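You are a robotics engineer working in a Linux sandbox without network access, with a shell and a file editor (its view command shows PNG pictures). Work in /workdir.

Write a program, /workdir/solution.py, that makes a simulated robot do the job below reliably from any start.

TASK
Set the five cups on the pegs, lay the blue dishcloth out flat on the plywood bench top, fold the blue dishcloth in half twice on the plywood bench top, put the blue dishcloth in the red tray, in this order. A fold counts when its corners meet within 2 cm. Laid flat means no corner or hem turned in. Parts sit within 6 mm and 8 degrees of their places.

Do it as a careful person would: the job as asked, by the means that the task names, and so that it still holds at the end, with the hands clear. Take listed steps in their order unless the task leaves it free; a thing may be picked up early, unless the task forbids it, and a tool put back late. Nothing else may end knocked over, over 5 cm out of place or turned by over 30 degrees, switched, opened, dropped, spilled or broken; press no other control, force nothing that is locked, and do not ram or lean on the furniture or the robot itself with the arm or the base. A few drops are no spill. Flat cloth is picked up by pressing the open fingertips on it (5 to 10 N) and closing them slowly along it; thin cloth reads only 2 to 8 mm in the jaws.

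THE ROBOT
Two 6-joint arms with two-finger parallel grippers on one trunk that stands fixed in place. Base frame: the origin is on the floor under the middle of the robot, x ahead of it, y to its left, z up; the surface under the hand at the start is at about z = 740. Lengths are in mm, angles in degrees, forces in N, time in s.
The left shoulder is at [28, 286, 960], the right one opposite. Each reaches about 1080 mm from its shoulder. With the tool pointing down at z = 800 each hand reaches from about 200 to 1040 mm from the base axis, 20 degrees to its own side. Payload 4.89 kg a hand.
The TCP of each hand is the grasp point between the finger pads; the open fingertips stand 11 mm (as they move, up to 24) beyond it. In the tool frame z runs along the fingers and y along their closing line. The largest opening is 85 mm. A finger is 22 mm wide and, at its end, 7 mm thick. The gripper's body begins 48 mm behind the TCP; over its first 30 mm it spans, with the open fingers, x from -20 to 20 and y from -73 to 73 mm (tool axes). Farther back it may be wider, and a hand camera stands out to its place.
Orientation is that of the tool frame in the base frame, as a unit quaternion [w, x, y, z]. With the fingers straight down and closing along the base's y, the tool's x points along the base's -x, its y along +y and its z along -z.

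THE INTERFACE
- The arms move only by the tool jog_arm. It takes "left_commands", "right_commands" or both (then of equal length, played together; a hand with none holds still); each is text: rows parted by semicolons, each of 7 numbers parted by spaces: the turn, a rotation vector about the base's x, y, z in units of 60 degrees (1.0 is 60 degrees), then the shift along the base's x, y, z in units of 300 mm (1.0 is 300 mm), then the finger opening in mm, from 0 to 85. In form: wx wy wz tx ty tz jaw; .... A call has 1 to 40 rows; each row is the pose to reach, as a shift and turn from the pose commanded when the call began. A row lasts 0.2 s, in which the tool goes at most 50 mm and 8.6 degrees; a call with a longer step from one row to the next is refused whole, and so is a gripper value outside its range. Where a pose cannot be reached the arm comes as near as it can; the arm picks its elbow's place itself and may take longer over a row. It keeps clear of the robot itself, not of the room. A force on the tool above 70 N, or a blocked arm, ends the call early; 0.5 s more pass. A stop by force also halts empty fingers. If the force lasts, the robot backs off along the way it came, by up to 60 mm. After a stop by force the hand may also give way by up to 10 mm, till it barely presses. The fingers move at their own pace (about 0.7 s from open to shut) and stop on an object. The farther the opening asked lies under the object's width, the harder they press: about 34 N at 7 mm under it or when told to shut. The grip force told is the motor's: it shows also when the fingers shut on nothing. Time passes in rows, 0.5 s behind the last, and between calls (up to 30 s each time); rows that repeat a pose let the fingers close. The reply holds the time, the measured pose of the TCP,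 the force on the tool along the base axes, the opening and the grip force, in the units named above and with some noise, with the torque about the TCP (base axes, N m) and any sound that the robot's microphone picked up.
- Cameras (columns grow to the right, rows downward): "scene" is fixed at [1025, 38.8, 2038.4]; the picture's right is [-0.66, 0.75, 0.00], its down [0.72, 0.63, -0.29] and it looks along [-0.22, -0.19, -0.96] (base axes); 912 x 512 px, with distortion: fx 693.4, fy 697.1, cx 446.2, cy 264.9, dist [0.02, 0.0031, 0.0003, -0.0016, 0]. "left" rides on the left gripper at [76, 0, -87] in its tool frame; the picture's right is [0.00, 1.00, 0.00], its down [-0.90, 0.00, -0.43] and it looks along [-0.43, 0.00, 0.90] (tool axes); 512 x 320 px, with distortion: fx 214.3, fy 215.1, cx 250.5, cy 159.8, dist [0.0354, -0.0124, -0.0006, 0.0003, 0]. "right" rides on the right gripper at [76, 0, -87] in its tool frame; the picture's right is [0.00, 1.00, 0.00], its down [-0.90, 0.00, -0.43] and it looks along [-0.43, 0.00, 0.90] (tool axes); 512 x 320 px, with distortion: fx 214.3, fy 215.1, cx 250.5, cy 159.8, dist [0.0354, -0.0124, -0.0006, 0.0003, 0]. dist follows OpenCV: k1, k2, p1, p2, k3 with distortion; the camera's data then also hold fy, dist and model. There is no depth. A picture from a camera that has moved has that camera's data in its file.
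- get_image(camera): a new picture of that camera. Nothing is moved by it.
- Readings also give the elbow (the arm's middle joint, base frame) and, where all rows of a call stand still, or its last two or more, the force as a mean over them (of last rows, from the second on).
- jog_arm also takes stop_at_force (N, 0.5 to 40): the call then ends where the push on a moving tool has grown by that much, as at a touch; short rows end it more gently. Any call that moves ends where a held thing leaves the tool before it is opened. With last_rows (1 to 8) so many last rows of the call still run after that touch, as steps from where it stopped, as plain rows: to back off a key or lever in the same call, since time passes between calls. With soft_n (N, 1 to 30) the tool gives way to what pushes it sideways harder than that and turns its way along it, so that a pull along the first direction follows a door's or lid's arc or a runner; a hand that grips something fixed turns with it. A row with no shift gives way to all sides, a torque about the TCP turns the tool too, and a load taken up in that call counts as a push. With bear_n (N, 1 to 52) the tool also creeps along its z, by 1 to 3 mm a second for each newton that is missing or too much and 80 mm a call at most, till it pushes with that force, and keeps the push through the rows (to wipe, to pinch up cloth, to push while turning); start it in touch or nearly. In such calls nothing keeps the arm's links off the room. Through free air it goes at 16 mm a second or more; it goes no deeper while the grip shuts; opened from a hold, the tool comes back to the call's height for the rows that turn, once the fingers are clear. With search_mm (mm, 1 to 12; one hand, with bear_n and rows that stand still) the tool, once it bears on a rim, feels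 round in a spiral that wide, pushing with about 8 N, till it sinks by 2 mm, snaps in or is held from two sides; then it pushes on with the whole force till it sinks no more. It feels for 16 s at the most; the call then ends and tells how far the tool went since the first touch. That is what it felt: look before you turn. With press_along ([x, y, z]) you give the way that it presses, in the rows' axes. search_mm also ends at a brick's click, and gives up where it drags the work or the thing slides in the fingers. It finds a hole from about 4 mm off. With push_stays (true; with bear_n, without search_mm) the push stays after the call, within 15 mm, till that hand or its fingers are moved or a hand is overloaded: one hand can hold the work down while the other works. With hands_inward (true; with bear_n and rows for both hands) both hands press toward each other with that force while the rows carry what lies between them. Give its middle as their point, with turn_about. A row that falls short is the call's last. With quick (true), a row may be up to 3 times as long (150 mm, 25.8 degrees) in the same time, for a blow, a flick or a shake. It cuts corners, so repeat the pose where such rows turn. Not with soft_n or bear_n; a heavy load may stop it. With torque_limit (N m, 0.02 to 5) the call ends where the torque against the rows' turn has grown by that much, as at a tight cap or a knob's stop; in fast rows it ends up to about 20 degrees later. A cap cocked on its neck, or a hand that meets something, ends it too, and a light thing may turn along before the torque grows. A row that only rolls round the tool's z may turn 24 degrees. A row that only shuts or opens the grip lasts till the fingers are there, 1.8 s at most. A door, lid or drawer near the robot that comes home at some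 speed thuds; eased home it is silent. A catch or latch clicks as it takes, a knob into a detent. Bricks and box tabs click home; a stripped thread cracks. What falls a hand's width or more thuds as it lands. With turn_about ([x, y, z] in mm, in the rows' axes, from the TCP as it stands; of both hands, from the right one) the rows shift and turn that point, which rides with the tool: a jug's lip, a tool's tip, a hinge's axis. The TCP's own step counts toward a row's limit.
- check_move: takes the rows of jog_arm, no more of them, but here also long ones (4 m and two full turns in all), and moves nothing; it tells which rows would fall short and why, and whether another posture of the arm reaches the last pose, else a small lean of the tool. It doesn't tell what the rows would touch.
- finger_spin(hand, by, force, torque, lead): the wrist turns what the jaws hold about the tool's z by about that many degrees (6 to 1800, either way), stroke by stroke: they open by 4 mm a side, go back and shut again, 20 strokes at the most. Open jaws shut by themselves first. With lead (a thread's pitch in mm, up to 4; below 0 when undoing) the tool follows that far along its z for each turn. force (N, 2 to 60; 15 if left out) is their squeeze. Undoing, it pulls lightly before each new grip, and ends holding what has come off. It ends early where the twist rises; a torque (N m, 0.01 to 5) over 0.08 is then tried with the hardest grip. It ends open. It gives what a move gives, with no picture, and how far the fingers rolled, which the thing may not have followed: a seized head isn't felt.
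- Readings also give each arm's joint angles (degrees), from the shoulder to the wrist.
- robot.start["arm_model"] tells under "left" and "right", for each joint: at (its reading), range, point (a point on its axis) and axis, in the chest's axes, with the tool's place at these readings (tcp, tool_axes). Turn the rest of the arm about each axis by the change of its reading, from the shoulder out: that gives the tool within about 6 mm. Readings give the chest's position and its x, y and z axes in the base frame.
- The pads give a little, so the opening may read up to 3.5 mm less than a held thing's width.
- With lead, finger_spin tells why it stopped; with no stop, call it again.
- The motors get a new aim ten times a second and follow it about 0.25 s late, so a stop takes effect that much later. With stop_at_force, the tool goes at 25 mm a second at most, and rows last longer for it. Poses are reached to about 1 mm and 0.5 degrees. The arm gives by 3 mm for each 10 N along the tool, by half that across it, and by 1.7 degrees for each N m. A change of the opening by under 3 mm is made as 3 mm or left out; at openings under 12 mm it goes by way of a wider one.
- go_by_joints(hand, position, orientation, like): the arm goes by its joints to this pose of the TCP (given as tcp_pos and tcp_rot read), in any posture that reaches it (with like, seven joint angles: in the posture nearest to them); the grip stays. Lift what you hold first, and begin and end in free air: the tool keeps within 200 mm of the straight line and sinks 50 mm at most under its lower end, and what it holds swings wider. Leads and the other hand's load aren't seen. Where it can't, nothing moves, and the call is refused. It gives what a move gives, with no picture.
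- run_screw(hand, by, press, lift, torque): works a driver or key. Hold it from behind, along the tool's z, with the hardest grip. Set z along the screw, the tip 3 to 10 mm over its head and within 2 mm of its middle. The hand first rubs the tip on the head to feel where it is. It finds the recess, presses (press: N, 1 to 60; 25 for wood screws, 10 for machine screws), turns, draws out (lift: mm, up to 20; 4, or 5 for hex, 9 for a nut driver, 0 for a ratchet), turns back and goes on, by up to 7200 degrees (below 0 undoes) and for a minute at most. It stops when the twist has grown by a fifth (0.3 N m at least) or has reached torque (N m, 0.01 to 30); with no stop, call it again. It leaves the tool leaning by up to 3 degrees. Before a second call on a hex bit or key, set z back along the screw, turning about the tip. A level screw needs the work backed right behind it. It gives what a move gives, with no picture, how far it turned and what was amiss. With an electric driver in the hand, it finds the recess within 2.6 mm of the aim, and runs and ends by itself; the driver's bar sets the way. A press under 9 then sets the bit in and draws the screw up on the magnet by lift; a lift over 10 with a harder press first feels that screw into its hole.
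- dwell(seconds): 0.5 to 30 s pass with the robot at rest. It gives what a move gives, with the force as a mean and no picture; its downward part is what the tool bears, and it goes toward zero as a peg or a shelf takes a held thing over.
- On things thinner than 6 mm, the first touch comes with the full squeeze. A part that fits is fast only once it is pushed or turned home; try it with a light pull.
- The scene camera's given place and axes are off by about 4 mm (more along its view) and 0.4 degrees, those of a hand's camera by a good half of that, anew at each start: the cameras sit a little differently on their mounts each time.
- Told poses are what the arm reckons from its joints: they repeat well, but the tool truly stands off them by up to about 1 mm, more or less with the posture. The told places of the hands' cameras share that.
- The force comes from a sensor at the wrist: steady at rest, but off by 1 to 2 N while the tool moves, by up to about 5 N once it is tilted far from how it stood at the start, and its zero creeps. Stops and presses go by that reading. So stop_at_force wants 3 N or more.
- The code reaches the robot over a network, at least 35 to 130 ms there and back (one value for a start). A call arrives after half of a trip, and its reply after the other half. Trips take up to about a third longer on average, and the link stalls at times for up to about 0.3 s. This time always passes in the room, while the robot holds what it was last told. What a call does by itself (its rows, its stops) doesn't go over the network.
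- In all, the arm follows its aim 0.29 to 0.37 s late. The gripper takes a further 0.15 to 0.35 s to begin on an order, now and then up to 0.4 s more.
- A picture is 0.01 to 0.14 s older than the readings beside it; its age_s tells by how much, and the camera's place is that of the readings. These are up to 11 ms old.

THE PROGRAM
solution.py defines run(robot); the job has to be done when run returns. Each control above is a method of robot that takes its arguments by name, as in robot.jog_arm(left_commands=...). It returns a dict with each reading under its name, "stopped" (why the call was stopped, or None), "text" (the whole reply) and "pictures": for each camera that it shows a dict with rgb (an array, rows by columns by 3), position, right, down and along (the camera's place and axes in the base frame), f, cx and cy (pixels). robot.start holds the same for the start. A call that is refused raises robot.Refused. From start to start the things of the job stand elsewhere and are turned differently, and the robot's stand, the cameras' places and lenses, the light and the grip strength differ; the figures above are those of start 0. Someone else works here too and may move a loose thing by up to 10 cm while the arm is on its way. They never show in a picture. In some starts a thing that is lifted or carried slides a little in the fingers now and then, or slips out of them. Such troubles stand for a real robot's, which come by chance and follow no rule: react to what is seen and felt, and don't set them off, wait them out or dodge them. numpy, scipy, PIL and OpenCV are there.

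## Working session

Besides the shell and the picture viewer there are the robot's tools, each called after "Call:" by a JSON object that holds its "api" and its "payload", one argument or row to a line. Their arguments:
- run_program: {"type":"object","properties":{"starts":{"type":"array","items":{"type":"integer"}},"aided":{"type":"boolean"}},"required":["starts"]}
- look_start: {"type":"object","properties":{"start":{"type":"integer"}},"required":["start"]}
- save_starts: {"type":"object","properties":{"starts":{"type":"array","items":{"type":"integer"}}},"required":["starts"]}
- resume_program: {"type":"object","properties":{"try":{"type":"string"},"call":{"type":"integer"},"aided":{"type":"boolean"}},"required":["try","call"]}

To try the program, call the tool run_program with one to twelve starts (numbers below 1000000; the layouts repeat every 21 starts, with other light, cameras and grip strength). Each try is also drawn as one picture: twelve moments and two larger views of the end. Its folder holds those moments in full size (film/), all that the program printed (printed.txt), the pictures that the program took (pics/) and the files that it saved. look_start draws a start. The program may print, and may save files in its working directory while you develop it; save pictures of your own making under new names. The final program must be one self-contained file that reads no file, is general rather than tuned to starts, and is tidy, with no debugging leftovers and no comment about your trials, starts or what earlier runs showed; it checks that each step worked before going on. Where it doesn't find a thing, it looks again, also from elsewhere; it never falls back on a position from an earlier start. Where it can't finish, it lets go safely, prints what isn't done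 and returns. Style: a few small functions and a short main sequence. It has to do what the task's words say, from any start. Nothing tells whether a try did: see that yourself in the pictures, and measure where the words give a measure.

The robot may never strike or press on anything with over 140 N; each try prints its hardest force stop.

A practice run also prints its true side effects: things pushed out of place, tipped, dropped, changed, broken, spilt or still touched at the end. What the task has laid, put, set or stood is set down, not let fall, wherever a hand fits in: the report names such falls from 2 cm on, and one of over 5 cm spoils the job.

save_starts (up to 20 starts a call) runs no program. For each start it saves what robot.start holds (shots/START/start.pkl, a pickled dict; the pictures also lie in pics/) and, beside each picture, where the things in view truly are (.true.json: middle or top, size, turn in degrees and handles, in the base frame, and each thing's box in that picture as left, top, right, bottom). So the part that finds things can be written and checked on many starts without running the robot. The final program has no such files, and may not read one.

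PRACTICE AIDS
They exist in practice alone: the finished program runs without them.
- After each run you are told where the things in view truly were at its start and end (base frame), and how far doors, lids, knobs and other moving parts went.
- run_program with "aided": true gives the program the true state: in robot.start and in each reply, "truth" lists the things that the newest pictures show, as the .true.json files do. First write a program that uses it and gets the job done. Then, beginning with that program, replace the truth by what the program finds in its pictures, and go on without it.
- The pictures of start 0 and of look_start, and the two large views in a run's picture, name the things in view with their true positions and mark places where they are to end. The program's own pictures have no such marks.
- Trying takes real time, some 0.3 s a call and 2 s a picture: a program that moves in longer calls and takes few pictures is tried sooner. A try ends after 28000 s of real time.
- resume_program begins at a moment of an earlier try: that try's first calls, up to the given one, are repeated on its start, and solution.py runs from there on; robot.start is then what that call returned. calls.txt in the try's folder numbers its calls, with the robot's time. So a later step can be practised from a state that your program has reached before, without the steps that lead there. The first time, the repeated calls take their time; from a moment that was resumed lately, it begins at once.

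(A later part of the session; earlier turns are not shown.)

Call:
{"api": "run_program", "payload": {
  "starts": [146,147,148,149,150,151,152,153,154,155,156,157]
}}

```text
start 146: the program ran to its end; ended at 1163 s after 532 calls; force stops 0; side effects: none; picture: runs/057_start146/film.png
truly, at the start (base frame, mm): cup drainer middle [729.0, -109.0, 761.0], turned -91.0 degrees; green dosing cup middle [626.0, -26.0, 760.0], turned -170.0 degrees; green dosing cup middle [647.0, 110.0, 760.0], turned 170.0 degrees; green dosing cup middle [615.0, -119.0, 760.0], turned -144.0 degrees; green dosing cup middle [640.0, -249.0, 760.0], turned -169.0 degrees; green dosing cup middle [734.0, -445.0, 760.0], turned 4.0 degrees; blue dishcloth middle [879.0, -410.0, 760.0], its own corners [[834.0, -335.0, 741.0], [841.0, -465.0, 749.0], [849.0, -478.0, 759.0], [973.0, -397.0, 741.0]], 26% lying open; plywood bench top top [888.0, -336.0, 740.0], turned -90.0 degrees; cloth tray top [896.0, -95.0, 744.0], turned -90.0 degrees; purple tip cap middle [663.0, 187.0, 748.0], turned -180.0 degrees; black tip cap middle [663.0, 242.0, 748.0], turned -180.0 degrees; white squeeze bottle middle [748.0, 90.0, 778.0], turned -82.0 degrees; pink nozzle middle [728.0, 177.0, 757.0], turned -180.0 degrees; white tip cap middle [663.0, 297.0, 748.0], turned -180.0 degrees; white nozzle middle [728.0, 239.0, 757.0], turned 180.0 degrees; black nozzle middle [728.0, 301.0, 757.0], turned 180.0 degrees
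truly, at the end (base frame, mm): cup drainer middle [728.0, -109.0, 761.0], turned -92.0 degrees; green dosing cup middle [728.0, -52.0, 772.0], turned -119.0 degrees; green dosing cup middle [730.0, 1.0, 772.0], turned 169.0 degrees; green dosing cup middle [723.0, -217.0, 772.0], turned -69.0 degrees; green dosing cup middle [726.0, -107.0, 772.0], turned -138.0 degrees; green dosing cup middle [724.0, -164.0, 772.0], turned 13.0 degrees; blue dishcloth middle [890.0, -100.0, 748.0], its own corners [[820.0, -172.0, 753.0], [816.0, -169.0, 746.0], [822.0, -175.0, 745.0], [825.0, -169.0, 762.0]], 26% lying open; plywood bench top top [888.0, -336.0, 740.0], turned -90.0 degrees; cloth tray top [896.0, -95.0, 744.0], turned -90.0 degrees; black tip cap middle [663.0, 242.0, 748.0], turned -180.0 degrees; purple tip cap middle [663.0, 187.0, 748.0], turned -180.0 degrees; white tip cap middle [663.0, 297.0, 748.0], turned -180.0 degrees; pink tip cap middle [663.0, 352.0, 748.0], turned -180.0 degrees; white nozzle middle [728.0, 239.0, 757.0], turned 180.0 degrees; pink nozzle middle [728.0, 177.0, 757.0], turned -180.0 degrees; black nozzle middle [728.0, 301.0, 757.0], turned 180.0 degrees
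Done.

start 147: the program ran to its end; ended at 1882 s after 802 calls; force stops 0; side effects: none; picture: runs/057_start147/film.png
truly, at the start (base frame, mm): cup drainer middle [729.0, -135.0, 761.0], turned -89.0 degrees; green dosing cup middle [644.0, 54.0, 760.0], turned 39.0 degrees; green dosing cup middle [629.0, -21.0, 760.0], turned 103.0 degrees; green dosing cup middle [772.0, -428.0, 760.0], turned -113.0 degrees; green dosing cup middle [648.0, -202.0, 760.0], turned -86.0 degrees; green dosing cup middle [651.0, -364.0, 760.0], turned 156.0 degrees; blue dishcloth middle [942.0, -350.0, 757.0], its own corners [[910.0, -305.0, 741.0], [880.0, -431.0, 754.0], [956.0, -463.0, 741.0], [1032.0, -296.0, 741.0]], 32% lying open; plywood bench top top [888.0, -336.0, 740.0], turned -90.0 degrees; cloth tray top [896.0, -95.0, 744.0], turned -90.0 degrees; white squeeze bottle middle [748.0, 90.0, 778.0], turned -82.0 degrees; purple tip cap middle [663.0, 187.0, 748.0], turned -180.0 degrees; pink nozzle middle [728.0, 177.0, 757.0], turned -180.0 degrees; black tip cap middle [663.0, 242.0, 748.0], turned -180.0 degrees; white nozzle middle [728.0, 239.0, 757.0], turned 180.0 degrees; purple squeeze bottle middle [838.0, 90.0, 778.0], turned -101.0 degrees; white tip cap middle [663.0, 297.0, 748.0], turned -180.0 degrees
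truly, at the end (base frame, mm): cup drainer middle [729.0, -135.0, 761.0], turned -89.0 degrees; green dosing cup middle [726.0, -26.0, 772.0], turned 39.0 degrees; green dosing cup middle [725.0, -80.0, 772.0], turned 165.0 degrees; green dosing cup middle [729.0, -245.0, 772.0], turned -112.0 degrees; green dosing cup middle [727.0, -136.0, 772.0], turned -8.0 degrees; green dosing cup middle [728.0, -189.0, 772.0], turned 164.0 degrees; blue dishcloth middle [892.0, -108.0, 748.0], its own corners [[828.0, -187.0, 748.0], [820.0, -178.0, 751.0], [823.0, -180.0, 754.0], [825.0, -174.0, 754.0]], 26% lying open; plywood bench top top [888.0, -336.0, 740.0], turned -90.0 degrees; cloth tray top [896.0, -95.0, 744.0], turned -90.0 degrees; black tip cap middle [663.0, 242.0, 748.0], turned -180.0 degrees; purple tip cap middle [663.0, 187.0, 748.0], turned -180.0 degrees; white tip cap middle [663.0, 297.0, 748.0], turned -180.0 degrees; pink tip cap middle [663.0, 352.0, 748.0], turned -180.0 degrees; white nozzle middle [728.0, 239.0, 757.0], turned 180.0 degrees; pink nozzle middle [728.0, 177.0, 757.0], turned -180.0 degrees; black nozzle middle [728.0, 301.0, 757.0], turned 180.0 degrees
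Done.

start 148: the program ran to its end; ended at 776 s after 347 calls; force stops 0; side effects: none; picture: runs/057_start148/film.png
truly, at the start (base frame, mm): cup drainer middle [732.0, -141.0, 761.0], turned -91.0 degrees; green dosing cup middle [632.0, -237.0, 760.0], turned 62.0 degrees; green dosing cup middle [636.0, 16.0, 760.0], turned -167.0 degrees; green dosing cup middle [619.0, -165.0, 760.0], turned -178.0 degrees; green dosing cup middle [692.0, -405.0, 760.0], turned -137.0 degrees; green dosing cup middle [652.0, -94.0, 760.0], turned 81.0 degrees; blue dishcloth middle [908.0, -356.0, 760.0], its own corners [[879.0, -285.0, 741.0], [855.0, -410.0, 754.0], [875.0, -400.0, 772.0], [1010.0, -342.0, 741.0]], 24% lying open; cloth tray top [896.0, -95.0, 744.0], turned -90.0 degrees; white squeeze bottle middle [748.0, 90.0, 778.0], turned -82.0 degrees; purple tip cap middle [663.0, 187.0, 748.0], turned -180.0 degrees; pink nozzle middle [728.0, 177.0, 757.0], turned -180.0 degrees; black tip cap middle [663.0, 242.0, 748.0], turned -180.0 degrees; white nozzle middle [728.0, 239.0, 757.0], turned 180.0 degrees; white tip cap middle [663.0, 297.0, 748.0], turned -180.0 degrees; purple squeeze bottle middle [838.0, 90.0, 778.0], turned -101.0 degrees; black nozzle middle [728.0, 301.0, 757.0], turned 180.0 degrees
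truly, at the end (base frame, mm): cup drainer middle [732.0, -141.0, 761.0], turned -91.0 degrees; green dosing cup middle [730.0, -194.0, 772.0], turned 109.0 degrees; green dosing cup middle [733.0, -29.0, 772.0], turned -117.0 degrees; green dosing cup middle [730.0, -141.0, 772.0], turned -177.0 degrees; green dosing cup middle [728.0, -251.0, 772.0], turned -136.0 degrees; green dosing cup middle [731.0, -86.0, 772.0], turned 151.0 degrees; blue dishcloth middle [892.0, -106.0, 748.0], its own corners [[825.0, -181.0, 745.0], [819.0, -172.0, 747.0], [821.0, -178.0, 752.0], [824.0, -175.0, 756.0]], 26% lying open; plywood bench top top [888.0, -336.0, 740.0], turned -90.0 degrees; cloth tray top [896.0, -95.0, 744.0], turned -90.0 degrees; black tip cap middle [663.0, 242.0, 748.0], turned -180.0 degrees; purple tip cap middle [663.0, 187.0, 748.0], turned -180.0 degrees; white tip cap middle [663.0, 297.0, 748.0], turned -180.0 degrees; pink tip cap middle [663.0, 352.0, 748.0], turned -180.0 degrees; white nozzle middle [728.0, 239.0, 757.0], turned 180.0 degrees; pink nozzle middle [728.0, 177.0, 757.0], turned -180.0 degrees; black nozzle middle [728.0, 301.0, 757.0], turned 180.0 degrees
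Done.

start 149: the program ran to its end; ended at 774 s after 342 calls; force stops 0; side effects: none; picture: runs/057_start149/film.png
truly, at the start (base frame, mm): cup drainer middle [714.0, -146.0, 761.0], turned -88.0 degrees; green dosing cup middle [676.0, 117.0, 760.0], turned 152.0 degrees; green dosing cup middle [634.0, -15.0, 760.0], turned 141.0 degrees; green dosing cup middle [642.0, -132.0, 760.0], turned 175.0 degrees; green dosing cup middle [637.0, -238.0, 760.0], turned -93.0 degrees; green dosing cup middle [705.0, -387.0, 760.0], turned -1.0 degrees; blue dishcloth middle [950.0, -340.0, 756.0], its own corners [[910.0, -286.0, 741.0], [892.0, -412.0, 763.0], [962.0, -446.0, 741.0], [1015.0, -217.0, 741.0]], 34% lying open; plywood bench top top [888.0, -336.0, 740.0], turned -90.0 degrees; cloth tray top [896.0, -95.0, 744.0], turned -90.0 degrees; white squeeze bottle middle [748.0, 90.0, 778.0], turned -82.0 degrees; purple tip cap middle [663.0, 187.0, 748.0], turned -180.0 degrees; pink nozzle middle [728.0, 177.0, 757.0], turned -180.0 degrees; black tip cap middle [663.0, 242.0, 748.0], turned -180.0 degrees; purple squeeze bottle middle [838.0, 90.0, 778.0], turned -101.0 degrees; white nozzle middle [728.0, 239.0, 757.0], turned 180.0 degrees; white tip cap middle [663.0, 297.0, 748.0], turned -180.0 degrees
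truly, at the end (base frame, mm): cup drainer middle [714.0, -146.0, 761.0], turned -88.0 degrees; green dosing cup middle [711.0, -34.0, 772.0], turned -160.0 degrees; green dosing cup middle [712.0, -90.0, 772.0], turned -138.0 degrees; green dosing cup middle [714.0, -145.0, 772.0], turned -95.0 degrees; green dosing cup middle [716.0, -201.0, 772.0], turned -23.0 degrees; green dosing cup middle [718.0, -255.0, 772.0], turned -1.0 degrees; blue dishcloth middle [892.0, -99.0, 748.0], its own corners [[824.0, -173.0, 745.0], [820.0, -165.0, 746.0], [824.0, -175.0, 752.0], [831.0, -173.0, 754.0]], 26% lying open; plywood bench top top [888.0, -336.0, 740.0], turned -90.0 degrees; cloth tray top [896.0, -95.0, 744.0], turned -90.0 degrees; black tip cap middle [663.0, 242.0, 748.0], turned -180.0 degrees; purple tip cap middle [663.0, 187.0, 748.0], turned -180.0 degrees; white tip cap middle [663.0, 297.0, 748.0], turned -180.0 degrees; pink tip cap middle [663.0, 352.0, 748.0], turned -180.0 degrees; white nozzle middle [728.0, 239.0, 757.0], turned 180.0 degrees; pink nozzle middle [728.0, 177.0, 757.0], turned -180.0 degrees; black nozzle middle [728.0, 301.0, 757.0], turned 180.0 degrees
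Done.

start 150: the program ran to its end; ended at 827 s after 406 calls; force stops 0; side effects: none; picture: runs/057_start150/film.png
truly, at the start (base frame, mm): cup drainer middle [716.0, -174.0, 761.0], turned -89.0 degrees; green dosing cup middle [618.0, -107.0, 760.0], turned -83.0 degrees; green dosing cup middle [643.0, -15.0, 760.0], turned -84.0 degrees; green dosing cup middle [643.0, -192.0, 760.0], turned 169.0 degrees; green dosing cup middle [690.0, -500.0, 760.0], turned -122.0 degrees; green dosing cup middle [615.0, -288.0, 760.0], turned -71.0 degrees; blue dishcloth middle [902.0, -394.0, 757.0], its own corners [[843.0, -327.0, 741.0], [847.0, -463.0, 755.0], [915.0, -522.0, 741.0], [990.0, -342.0, 741.0]], 32% lying open; plywood bench top top [888.0, -386.0, 740.0], turned -90.0 degrees; cloth tray top [896.0, -145.0, 744.0], turned -90.0 degrees; white squeeze bottle middle [748.0, 40.0, 778.0], turned -82.0 degrees; purple tip cap middle [663.0, 137.0, 748.0], turned -180.0 degrees; pink nozzle middle [728.0, 127.0, 757.0], turned -180.0 degrees; black tip cap middle [663.0, 192.0, 748.0], turned -180.0 degrees; white nozzle middle [728.0, 189.0, 757.0], turned 180.0 degrees; white tip cap middle [663.0, 247.0, 748.0], turned -180.0 degrees; purple squeeze bottle middle [838.0, 40.0, 778.0], turned -101.0 degrees
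truly, at the end (base frame, mm): cup drainer middle [716.0, -174.0, 761.0], turned -89.0 degrees; green dosing cup middle [715.0, -119.0, 772.0], turned 38.0 degrees; green dosing cup middle [714.0, -64.0, 772.0], turned 56.0 degrees; green dosing cup middle [716.0, -174.0, 772.0], turned -110.0 degrees; green dosing cup middle [719.0, -284.0, 772.0], turned -123.0 degrees; green dosing cup middle [718.0, -229.0, 772.0], turned -31.0 degrees; blue dishcloth middle [892.0, -139.0, 748.0], its own corners [[817.0, -207.0, 750.0], [815.0, -205.0, 750.0], [816.0, -202.0, 747.0], [816.0, -201.0, 745.0]], 27% lying open; plywood bench top top [888.0, -386.0, 740.0], turned -90.0 degrees; cloth tray top [896.0, -145.0, 744.0], turned -90.0 degrees; white tip cap middle [663.0, 247.0, 748.0], turned -180.0 degrees; black tip cap middle [663.0, 192.0, 748.0], turned -180.0 degrees; pink tip cap middle [663.0, 302.0, 748.0], turned -180.0 degrees; purple tip cap middle [663.0, 137.0, 748.0], turned -180.0 degrees; black nozzle middle [728.0, 251.0, 757.0], turned 180.0 degrees; white nozzle middle [728.0, 189.0, 757.0], turned 180.0 degrees; purple nozzle middle [728.0, 313.0, 757.0], turned -180.0 degrees
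Done.

start 151: the program ran to its end; ended at 875 s after 399 calls; force stops 0; side effects: none; picture: runs/057_start151/film.png
truly, at the start (base frame, mm): cup drainer middle [718.0, -105.0, 761.0], turned -90.0 degrees; green dosing cup middle [689.0, 96.0, 760.0], turned 87.0 degrees; green dosing cup middle [638.0, -95.0, 760.0], turned -94.0 degrees; green dosing cup middle [619.0, -10.0, 760.0], turned 152.0 degrees; green dosing cup middle [650.0, -184.0, 760.0], turned -176.0 degrees; green dosing cup middle [648.0, -367.0, 760.0], turned 86.0 degrees; blue dishcloth middle [888.0, -305.0, 758.0], its own corners [[865.0, -251.0, 741.0], [817.0, -388.0, 742.0], [846.0, -371.0, 742.0], [994.0, -278.0, 741.0]], 29% lying open; plywood bench top top [888.0, -336.0, 740.0], turned -90.0 degrees; cloth tray top [896.0, -95.0, 744.0], turned -90.0 degrees; white squeeze bottle middle [748.0, 90.0, 778.0], turned -82.0 degrees; purple tip cap middle [663.0, 187.0, 748.0], turned -180.0 degrees; pink nozzle middle [728.0, 177.0, 757.0], turned -180.0 degrees; black tip cap middle [663.0, 242.0, 748.0], turned -180.0 degrees; white nozzle middle [728.0, 239.0, 757.0], turned 180.0 degrees; purple squeeze bottle middle [838.0, 90.0, 778.0], turned -101.0 degrees; white tip cap middle [663.0, 297.0, 748.0], turned -180.0 degrees
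truly, at the end (base frame, mm): cup drainer middle [733.0, -172.0, 761.0], turned -91.0 degrees; green dosing cup middle [735.0, -62.0, 772.0], turned 147.0 degrees; green dosing cup middle [733.0, -174.0, 772.0], turned 25.0 degrees; green dosing cup middle [734.0, -117.0, 772.0], turned 152.0 degrees; green dosing cup middle [733.0, -229.0, 772.0], turned -106.0 degrees; green dosing cup middle [731.0, -281.0, 772.0], turned 81.0 degrees; blue dishcloth middle [893.0, -102.0, 749.0], its own corners [[827.0, -178.0, 745.0], [825.0, -171.0, 756.0], [823.0, -174.0, 753.0], [819.0, -167.0, 746.0]], 26% lying open; plywood bench top top [888.0, -336.0, 740.0], turned -90.0 degrees; cloth tray top [896.0, -95.0, 744.0], turned -90.0 degrees; black tip cap middle [663.0, 242.0, 748.0], turned -180.0 degrees; purple tip cap middle [663.0, 187.0, 748.0], turned -180.0 degrees; white tip cap middle [663.0, 297.0, 748.0], turned -180.0 degrees; pink tip cap middle [663.0, 352.0, 748.0], turned -180.0 degrees; white nozzle middle [728.0, 239.0, 757.0], turned 180.0 degrees; pink nozzle middle [728.0, 177.0, 757.0], turned -180.0 degrees; black nozzle middle [728.0, 301.0, 757.0], turned 180.0 degrees
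Done.

start 152: the program ran to its end; ended at 3589 s after 1640 calls; force stops 0; side effects: none; picture: runs/057_start152/film.png
truly, at the start (base frame, mm): cup drainer middle [716.0, -350.0, 761.0], turned 94.0 degrees; green dosing cup middle [731.0, -52.0, 760.0], turned -77.0 degrees; green dosing cup middle [718.0, 22.0, 760.0], turned -125.0 degrees; green dosing cup middle [627.0, -28.0, 760.0], turned 130.0 degrees; green dosing cup middle [651.0, -103.0, 760.0], turned -119.0 degrees; green dosing cup middle [630.0, -339.0, 760.0], turned 140.0 degrees; blue dishcloth middle [878.0, -332.0, 761.0], its own corners [[833.0, -263.0, 741.0], [816.0, -376.0, 762.0], [839.0, -397.0, 763.0], [975.0, -305.0, 741.0]], 26% lying open; plywood bench top top [888.0, -336.0, 740.0], turned -90.0 degrees; cloth tray top [896.0, -95.0, 744.0], turned -90.0 degrees; purple tip cap middle [663.0, 187.0, 748.0], turned -180.0 degrees; white squeeze bottle middle [748.0, 90.0, 778.0], turned -82.0 degrees; pink nozzle middle [728.0, 177.0, 757.0], turned -180.0 degrees; black tip cap middle [663.0, 242.0, 748.0], turned -180.0 degrees; white nozzle middle [728.0, 239.0, 757.0], turned 180.0 degrees; white tip cap middle [663.0, 297.0, 748.0], turned -180.0 degrees; purple squeeze bottle middle [838.0, 90.0, 778.0], turned -101.0 degrees
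truly, at the end (base frame, mm): cup drainer middle [721.0, -351.0, 761.0], turned 94.0 degrees; green dosing cup middle [723.0, -353.0, 772.0], turned -9.0 degrees; green dosing cup middle [716.0, -242.0, 772.0], turned 23.0 degrees; green dosing cup middle [720.0, -296.0, 772.0], turned 132.0 degrees; green dosing cup middle [727.0, -405.0, 772.0], turned -120.0 degrees; green dosing cup middle [729.0, -463.0, 772.0], turned -152.0 degrees; blue dishcloth middle [893.0, -101.0, 748.0], its own corners [[826.0, -177.0, 750.0], [819.0, -165.0, 753.0], [824.0, -174.0, 759.0], [828.0, -167.0, 760.0]], 27% lying open; plywood bench top top [888.0, -336.0, 740.0], turned -90.0 degrees; cloth tray top [896.0, -95.0, 744.0], turned -90.0 degrees; black tip cap middle [663.0, 242.0, 748.0], turned -180.0 degrees; purple tip cap middle [663.0, 187.0, 748.0], turned -180.0 degrees; white tip cap middle [663.0, 297.0, 748.0], turned -180.0 degrees; pink tip cap middle [663.0, 352.0, 748.0], turned -180.0 degrees; white nozzle middle [728.0, 239.0, 757.0], turned 180.0 degrees; pink nozzle middle [728.0, 177.0, 757.0], turned -180.0 degrees; black nozzle middle [728.0, 301.0, 757.0], turned 180.0 degrees
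Done.

start 153: the program ran to its end; ended at 730 s after 334 calls; force stops 0; side effects: none; picture: runs/057_start153/film.png
truly, at the start (base frame, mm): cup drainer middle [730.0, -128.0, 761.0], turned -86.0 degrees; green dosing cup middle [645.0, 11.0, 760.0], turned 175.0 degrees; green dosing cup middle [619.0, -70.0, 760.0], turned 177.0 degrees; green dosing cup middle [611.0, -367.0, 760.0], turned -148.0 degrees; green dosing cup middle [614.0, -153.0, 760.0], turned 132.0 degrees; green dosing cup middle [643.0, -289.0, 760.0], turned -144.0 degrees; blue dishcloth middle [845.0, -321.0, 760.0], its own corners [[820.0, -253.0, 741.0], [790.0, -352.0, 750.0], [810.0, -328.0, 780.0], [963.0, -328.0, 741.0]], 26% lying open; plywood bench top top [888.0, -336.0, 740.0], turned -90.0 degrees; cloth tray top [896.0, -95.0, 744.0], turned -90.0 degrees; purple tip cap middle [663.0, 187.0, 748.0], turned -180.0 degrees; white squeeze bottle middle [748.0, 90.0, 778.0], turned -82.0 degrees; black tip cap middle [663.0, 242.0, 748.0], turned -180.0 degrees; pink nozzle middle [728.0, 177.0, 757.0], turned -180.0 degrees; white nozzle middle [728.0, 239.0, 757.0], turned 180.0 degrees; white tip cap middle [663.0, 297.0, 748.0], turned -180.0 degrees; black nozzle middle [728.0, 301.0, 757.0], turned 180.0 degrees
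truly, at the end (base frame, mm): cup drainer middle [730.0, -128.0, 761.0], turned -86.0 degrees; green dosing cup middle [721.0, -15.0, 772.0], turned -37.0 degrees; green dosing cup middle [725.0, -71.0, 772.0], turned -142.0 degrees; green dosing cup middle [738.0, -237.0, 772.0], turned -149.0 degrees; green dosing cup middle [729.0, -127.0, 772.0], turned 132.0 degrees; green dosing cup middle [733.0, -181.0, 772.0], turned -124.0 degrees; blue dishcloth middle [893.0, -104.0, 749.0], its own corners [[828.0, -176.0, 746.0], [824.0, -175.0, 745.0], [825.0, -175.0, 756.0], [824.0, -174.0, 748.0]], 25% lying open; plywood bench top top [888.0, -336.0, 740.0], turned -90.0 degrees; cloth tray top [896.0, -95.0, 744.0], turned -90.0 degrees; black tip cap middle [663.0, 242.0, 748.0], turned -180.0 degrees; purple tip cap middle [663.0, 187.0, 748.0], turned -180.0 degrees; white tip cap middle [663.0, 297.0, 748.0], turned -180.0 degrees; pink tip cap middle [663.0, 352.0, 748.0], turned -180.0 degrees; white nozzle middle [728.0, 239.0, 757.0], turned 180.0 degrees; pink nozzle middle [728.0, 177.0, 757.0], turned -180.0 degrees; black nozzle middle [728.0, 301.0, 757.0], turned 180.0 degrees
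Done.

start 154: the program ran to its end; ended at 756 s after 352 calls; force stops 0; side effects: none; picture: runs/057_start154/film.png
truly, at the start (base frame, mm): cup drainer middle [722.0, -207.0, 761.0], turned -85.0 degrees; green dosing cup middle [667.0, -17.0, 760.0], turned 26.0 degrees; green dosing cup middle [627.0, -103.0, 760.0], turned 141.0 degrees; green dosing cup middle [629.0, -192.0, 760.0], turned -34.0 degrees; green dosing cup middle [729.0, -397.0, 760.0], turned 175.0 degrees; green dosing cup middle [617.0, -378.0, 760.0], turned 130.0 degrees; blue dishcloth middle [851.0, -465.0, 760.0], its own corners [[811.0, -388.0, 741.0], [801.0, -515.0, 752.0], [816.0, -528.0, 756.0], [949.0, -445.0, 741.0]], 28% lying open; plywood bench top top [888.0, -436.0, 740.0], turned -90.0 degrees; cloth tray top [896.0, -195.0, 744.0], turned -90.0 degrees; purple tip cap middle [663.0, 87.0, 748.0], turned -180.0 degrees; white squeeze bottle middle [748.0, -10.0, 778.0], turned -82.0 degrees; black tip cap middle [663.0, 142.0, 748.0], turned -180.0 degrees; pink nozzle middle [728.0, 77.0, 757.0], turned -180.0 degrees; white nozzle middle [728.0, 139.0, 757.0], turned 180.0 degrees; white tip cap middle [663.0, 197.0, 748.0], turned -180.0 degrees; black nozzle middle [728.0, 201.0, 757.0], turned 180.0 degrees
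truly, at the end (base frame, mm): cup drainer middle [719.0, -207.0, 761.0], turned -85.0 degrees; green dosing cup middle [707.0, -96.0, 772.0], turned 54.0 degrees; green dosing cup middle [712.0, -150.0, 772.0], turned -160.0 degrees; green dosing cup middle [716.0, -206.0, 772.0], turned 37.0 degrees; green dosing cup middle [726.0, -317.0, 772.0], turned -37.0 degrees; green dosing cup middle [721.0, -261.0, 772.0], turned 131.0 degrees; blue dishcloth middle [893.0, -196.0, 748.0], its own corners [[824.0, -266.0, 755.0], [822.0, -266.0, 745.0], [822.0, -267.0, 747.0], [822.0, -266.0, 752.0]], 27% lying open; plywood bench top top [888.0, -436.0, 740.0], turned -90.0 degrees; cloth tray top [896.0, -195.0, 744.0], turned -90.0 degrees; purple tip cap middle [663.0, 87.0, 748.0], turned -180.0 degrees; pink nozzle middle [728.0, 77.0, 757.0], turned -180.0 degrees; white squeeze bottle middle [748.0, -10.0, 778.0], turned -82.0 degrees; bottle caddy middle [860.0, 170.0, 756.0], turned -90.0 degrees
Done.

start 155: the program ran to its end; ended at 744 s after 338 calls; force stops 0; side effects: none; picture: runs/057_start155/film.png
truly, at the start (base frame, mm): cup drainer middle [726.0, -123.0, 761.0], turned -92.0 degrees; green dosing cup middle [625.0, 111.0, 760.0], turned 136.0 degrees; green dosing cup middle [634.0, -73.0, 760.0], turned 176.0 degrees; green dosing cup middle [626.0, -328.0, 760.0], turned -110.0 degrees; green dosing cup middle [688.0, -403.0, 760.0], turned 103.0 degrees; green dosing cup middle [649.0, 14.0, 760.0], turned -111.0 degrees; blue dishcloth middle [841.0, -367.0, 761.0], its own corners [[804.0, -312.0, 741.0], [785.0, -432.0, 763.0], [798.0, -430.0, 777.0], [941.0, -325.0, 741.0]], 27% lying open; plywood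 bench top top [888.0, -337.0, 740.0], turned -90.0 degrees; cloth tray top [896.0, -95.0, 744.0], turned -90.0 degrees; white squeeze bottle middle [748.0, 90.0, 778.0], turned -82.0 degrees; purple tip cap middle [663.0, 187.0, 748.0], turned 180.0 degrees; pink nozzle middle [728.0, 177.0, 757.0], turned 180.0 degrees; purple squeeze bottle middle [838.0, 90.0, 778.0], turned -101.0 degrees; black tip cap middle [663.0, 242.0, 748.0], turned 180.0 degrees; white nozzle middle [728.0, 239.0, 757.0], turned 180.0 degrees; white tip cap middle [663.0, 297.0, 748.0], turned 180.0 degrees
truly, at the end (base frame, mm): cup drainer middle [725.0, -122.0, 761.0], turned -92.0 degrees; green dosing cup middle [726.0, -12.0, 772.0], turned 135.0 degrees; green dosing cup middle [723.0, -120.0, 772.0], turned -125.0 degrees; green dosing cup middle [722.0, -177.0, 772.0], turned -108.0 degrees; green dosing cup middle [720.0, -233.0, 772.0], turned 103.0 degrees; green dosing cup middle [725.0, -64.0, 772.0], turned 29.0 degrees; blue dishcloth middle [891.0, -94.0, 748.0], its own corners [[818.0, -161.0, 747.0], [817.0, -160.0, 746.0], [821.0, -166.0, 745.0], [821.0, -160.0, 756.0]], 26% lying open; plywood bench top top [888.0, -337.0, 740.0], turned -90.0 degrees; cloth tray top [896.0, -95.0, 744.0], turned -90.0 degrees; black tip cap middle [663.0, 242.0, 748.0], turned 180.0 degrees; purple tip cap middle [663.0, 187.0, 748.0], turned 180.0 degrees; white tip cap middle [663.0, 297.0, 748.0], turned 180.0 degrees; pink tip cap middle [663.0, 352.0, 748.0], turned 180.0 degrees; white nozzle middle [728.0, 239.0, 757.0], turned 180.0 degrees; pink nozzle middle [728.0, 177.0, 757.0], turned 180.0 degrees; black nozzle middle [728.0, 301.0, 757.0], turned 180.0 degrees
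Done.

start 156: the program ran to its end; ended at 686 s after 310 calls; force stops 0; side effects: none; picture: runs/057_start156/film.png
truly, at the start (base frame, mm): cup drainer middle [724.0, -110.0, 761.0], turned -84.0 degrees; green dosing cup middle [672.0, 99.0, 760.0], turned 24.0 degrees; green dosing cup middle [628.0, -147.0, 760.0], turned -166.0 degrees; green dosing cup middle [623.0, -215.0, 760.0], turned 166.0 degrees; green dosing cup middle [705.0, -452.0, 760.0], turned -85.0 degrees; green dosing cup middle [658.0, -326.0, 760.0], turned -159.0 degrees; blue dishcloth middle [904.0, -316.0, 759.0], its own corners [[858.0, -259.0, 741.0], [827.0, -387.0, 750.0], [909.0, -411.0, 741.0], [985.0, -247.0, 741.0]], 32% lying open; plywood bench top top [888.0, -336.0, 740.0], turned -90.0 degrees; cloth tray top [896.0, -95.0, 744.0], turned -90.0 degrees; white squeeze bottle middle [748.0, 90.0, 778.0], turned -82.0 degrees; purple tip cap middle [663.0, 187.0, 748.0], turned -180.0 degrees; pink nozzle middle [728.0, 177.0, 757.0], turned -180.0 degrees; black tip cap middle [663.0, 242.0, 748.0], turned -180.0 degrees; white nozzle middle [728.0, 239.0, 757.0], turned 180.0 degrees; purple squeeze bottle middle [838.0, 90.0, 778.0], turned -101.0 degrees; white tip cap middle [663.0, 297.0, 748.0], turned -180.0 degrees
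truly, at the end (base frame, mm): cup drainer middle [724.0, -110.0, 761.0], turned -84.0 degrees; green dosing cup middle [710.0, -2.0, 772.0], turned 153.0 degrees; green dosing cup middle [716.0, -55.0, 772.0], turned -116.0 degrees; green dosing cup middle [722.0, -111.0, 772.0], turned 168.0 degrees; green dosing cup middle [734.0, -221.0, 772.0], turned -85.0 degrees; green dosing cup middle [728.0, -166.0, 772.0], turned -158.0 degrees; blue dishcloth middle [891.0, -105.0, 748.0], its own corners [[826.0, -184.0, 748.0], [820.0, -175.0, 753.0], [825.0, -178.0, 756.0], [828.0, -174.0, 758.0]], 27% lying open; plywood bench top top [888.0, -336.0, 740.0], turned -90.0 degrees; cloth tray top [896.0, -95.0, 744.0], turned -90.0 degrees; purple tip cap middle [663.0, 187.0, 748.0], turned -180.0 degrees; pink nozzle middle [728.0, 177.0, 757.0], turned -180.0 degrees; white squeeze bottle middle [748.0, 90.0, 778.0], turned -82.0 degrees; yellow t-shirt middle [744.0, -785.0, 764.0], its own corners (two of the hem, then the upper outer ends) [[737.0, -755.0, 741.0], [725.0, -777.0, 741.0], [768.0, -834.0, 741.0], [664.0, -768.0, 747.0]], the middle of its top edge [805.0, -784.0, 750.0], 23% lying open; purple squeeze bottle middle [838.0, 90.0, 778.0], turned -101.0 degrees; bottle caddy middle [860.0, 270.0, 756.0], turned -90.0 degrees
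Done.

start 157: the program ran to its end; ended at 773 s after 355 calls; force stops 0; side effects: none; picture: runs/057_start157/film.png
truly, at the start (base frame, mm): cup drainer middle [729.0, -74.0, 761.0], turned -90.0 degrees; green dosing cup middle [650.0, 83.0, 760.0], turned -109.0 degrees; green dosing cup middle [644.0, -39.0, 760.0], turned 168.0 degrees; green dosing cup middle [626.0, -246.0, 760.0], turned 164.0 degrees; green dosing cup middle [633.0, -117.0, 760.0], turned -5.0 degrees; green dosing cup middle [763.0, -376.0, 760.0], turned 152.0 degrees; blue dishcloth middle [848.0, -311.0, 759.0], its own corners [[803.0, -262.0, 741.0], [789.0, -399.0, 747.0], [863.0, -383.0, 744.0], [925.0, -237.0, 741.0]], 30% lying open; plywood bench top top [888.0, -286.0, 740.0], turned -90.0 degrees; cloth tray top [896.0, -45.0, 744.0], turned -90.0 degrees; white squeeze bottle middle [748.0, 140.0, 778.0], turned -82.0 degrees; purple tip cap middle [663.0, 237.0, 748.0], turned -180.0 degrees; pink nozzle middle [728.0, 227.0, 757.0], turned -180.0 degrees; black tip cap middle [663.0, 292.0, 748.0], turned -180.0 degrees; purple squeeze bottle middle [838.0, 140.0, 778.0], turned -101.0 degrees; white nozzle middle [728.0, 289.0, 757.0], turned 180.0 degrees; white tip cap middle [663.0, 347.0, 748.0], turned -180.0 degrees
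truly, at the end (base frame, mm): cup drainer middle [729.0, -74.0, 761.0], turned -90.0 degrees; green dosing cup middle [728.0, -183.0, 772.0], turned -36.0 degrees; green dosing cup middle [726.0, 37.0, 772.0], turned -163.0 degrees; green dosing cup middle [727.0, -74.0, 772.0], turned 165.0 degrees; green dosing cup middle [727.0, -17.0, 772.0], turned 54.0 degrees; green dosing cup middle [728.0, -127.0, 772.0], turned -138.0 degrees; blue dishcloth middle [895.0, -53.0, 748.0], its own corners [[826.0, -126.0, 752.0], [830.0, -125.0, 759.0], [829.0, -129.0, 745.0], [822.0, -117.0, 748.0]], 27% lying open; plywood bench top top [888.0, -286.0, 740.0], turned -90.0 degrees; cloth tray top [896.0, -45.0, 744.0], turned -90.0 degrees; purple tip cap middle [663.0, 237.0, 748.0], turned -180.0 degrees; black tip cap middle [663.0, 292.0, 748.0], turned -180.0 degrees; white tip cap middle [663.0, 347.0, 748.0], turned -180.0 degrees; pink nozzle middle [728.0, 227.0, 757.0], turned -180.0 degrees; white nozzle middle [728.0, 289.0, 757.0], turned 180.0 degrees; pink tip cap middle [663.0, 402.0, 748.0], turned -180.0 degrees; white squeeze bottle middle [748.0, 140.0, 778.0], turned -82.0 degrees
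Done.
```

```bash
cd /workdir && cmp solution.py dev/final_057.py && echo same && wc -l solution.py && ls runs | grep '^057' && grep -n '# dev\|open(\|imwrite\|truth\|pickle' solution.py | head; for d in runs/057_start*; do echo "== $d: $(wc -l < $d/calls.txt) calls"; cat $d/printed.txt | head -8; done
```

```text
same
1197 solution.py
057_start146
057_start147
057_start148
057_start149
057_start150
057_start151
057_start152
057_start153
057_start154
057_start155
057_start156
057_start157
837:def is_open(cloth, short=21):
842:    return is_open(cloth, 13) and cloth.shortfalls().max() < 7
965:        if is_open(cloth):
== runs/057_start146: 532 calls
Done.
== runs/057_start147: 802 calls
Done.
== runs/057_start148: 347 calls
Done.
== runs/057_start149: 342 calls
Done.
== runs/057_start150: 406 calls
Done.
== runs/057_start151: 399 calls
Done.
== runs/057_start152: 1640 calls
Done.
== runs/057_start153: 334 calls
Done.
== runs/057_start154: 352 calls
Done.
== runs/057_start155: 338 calls
Done.
== runs/057_start156: 310 calls
Done.
== runs/057_start157: 355 calls
Done.
```

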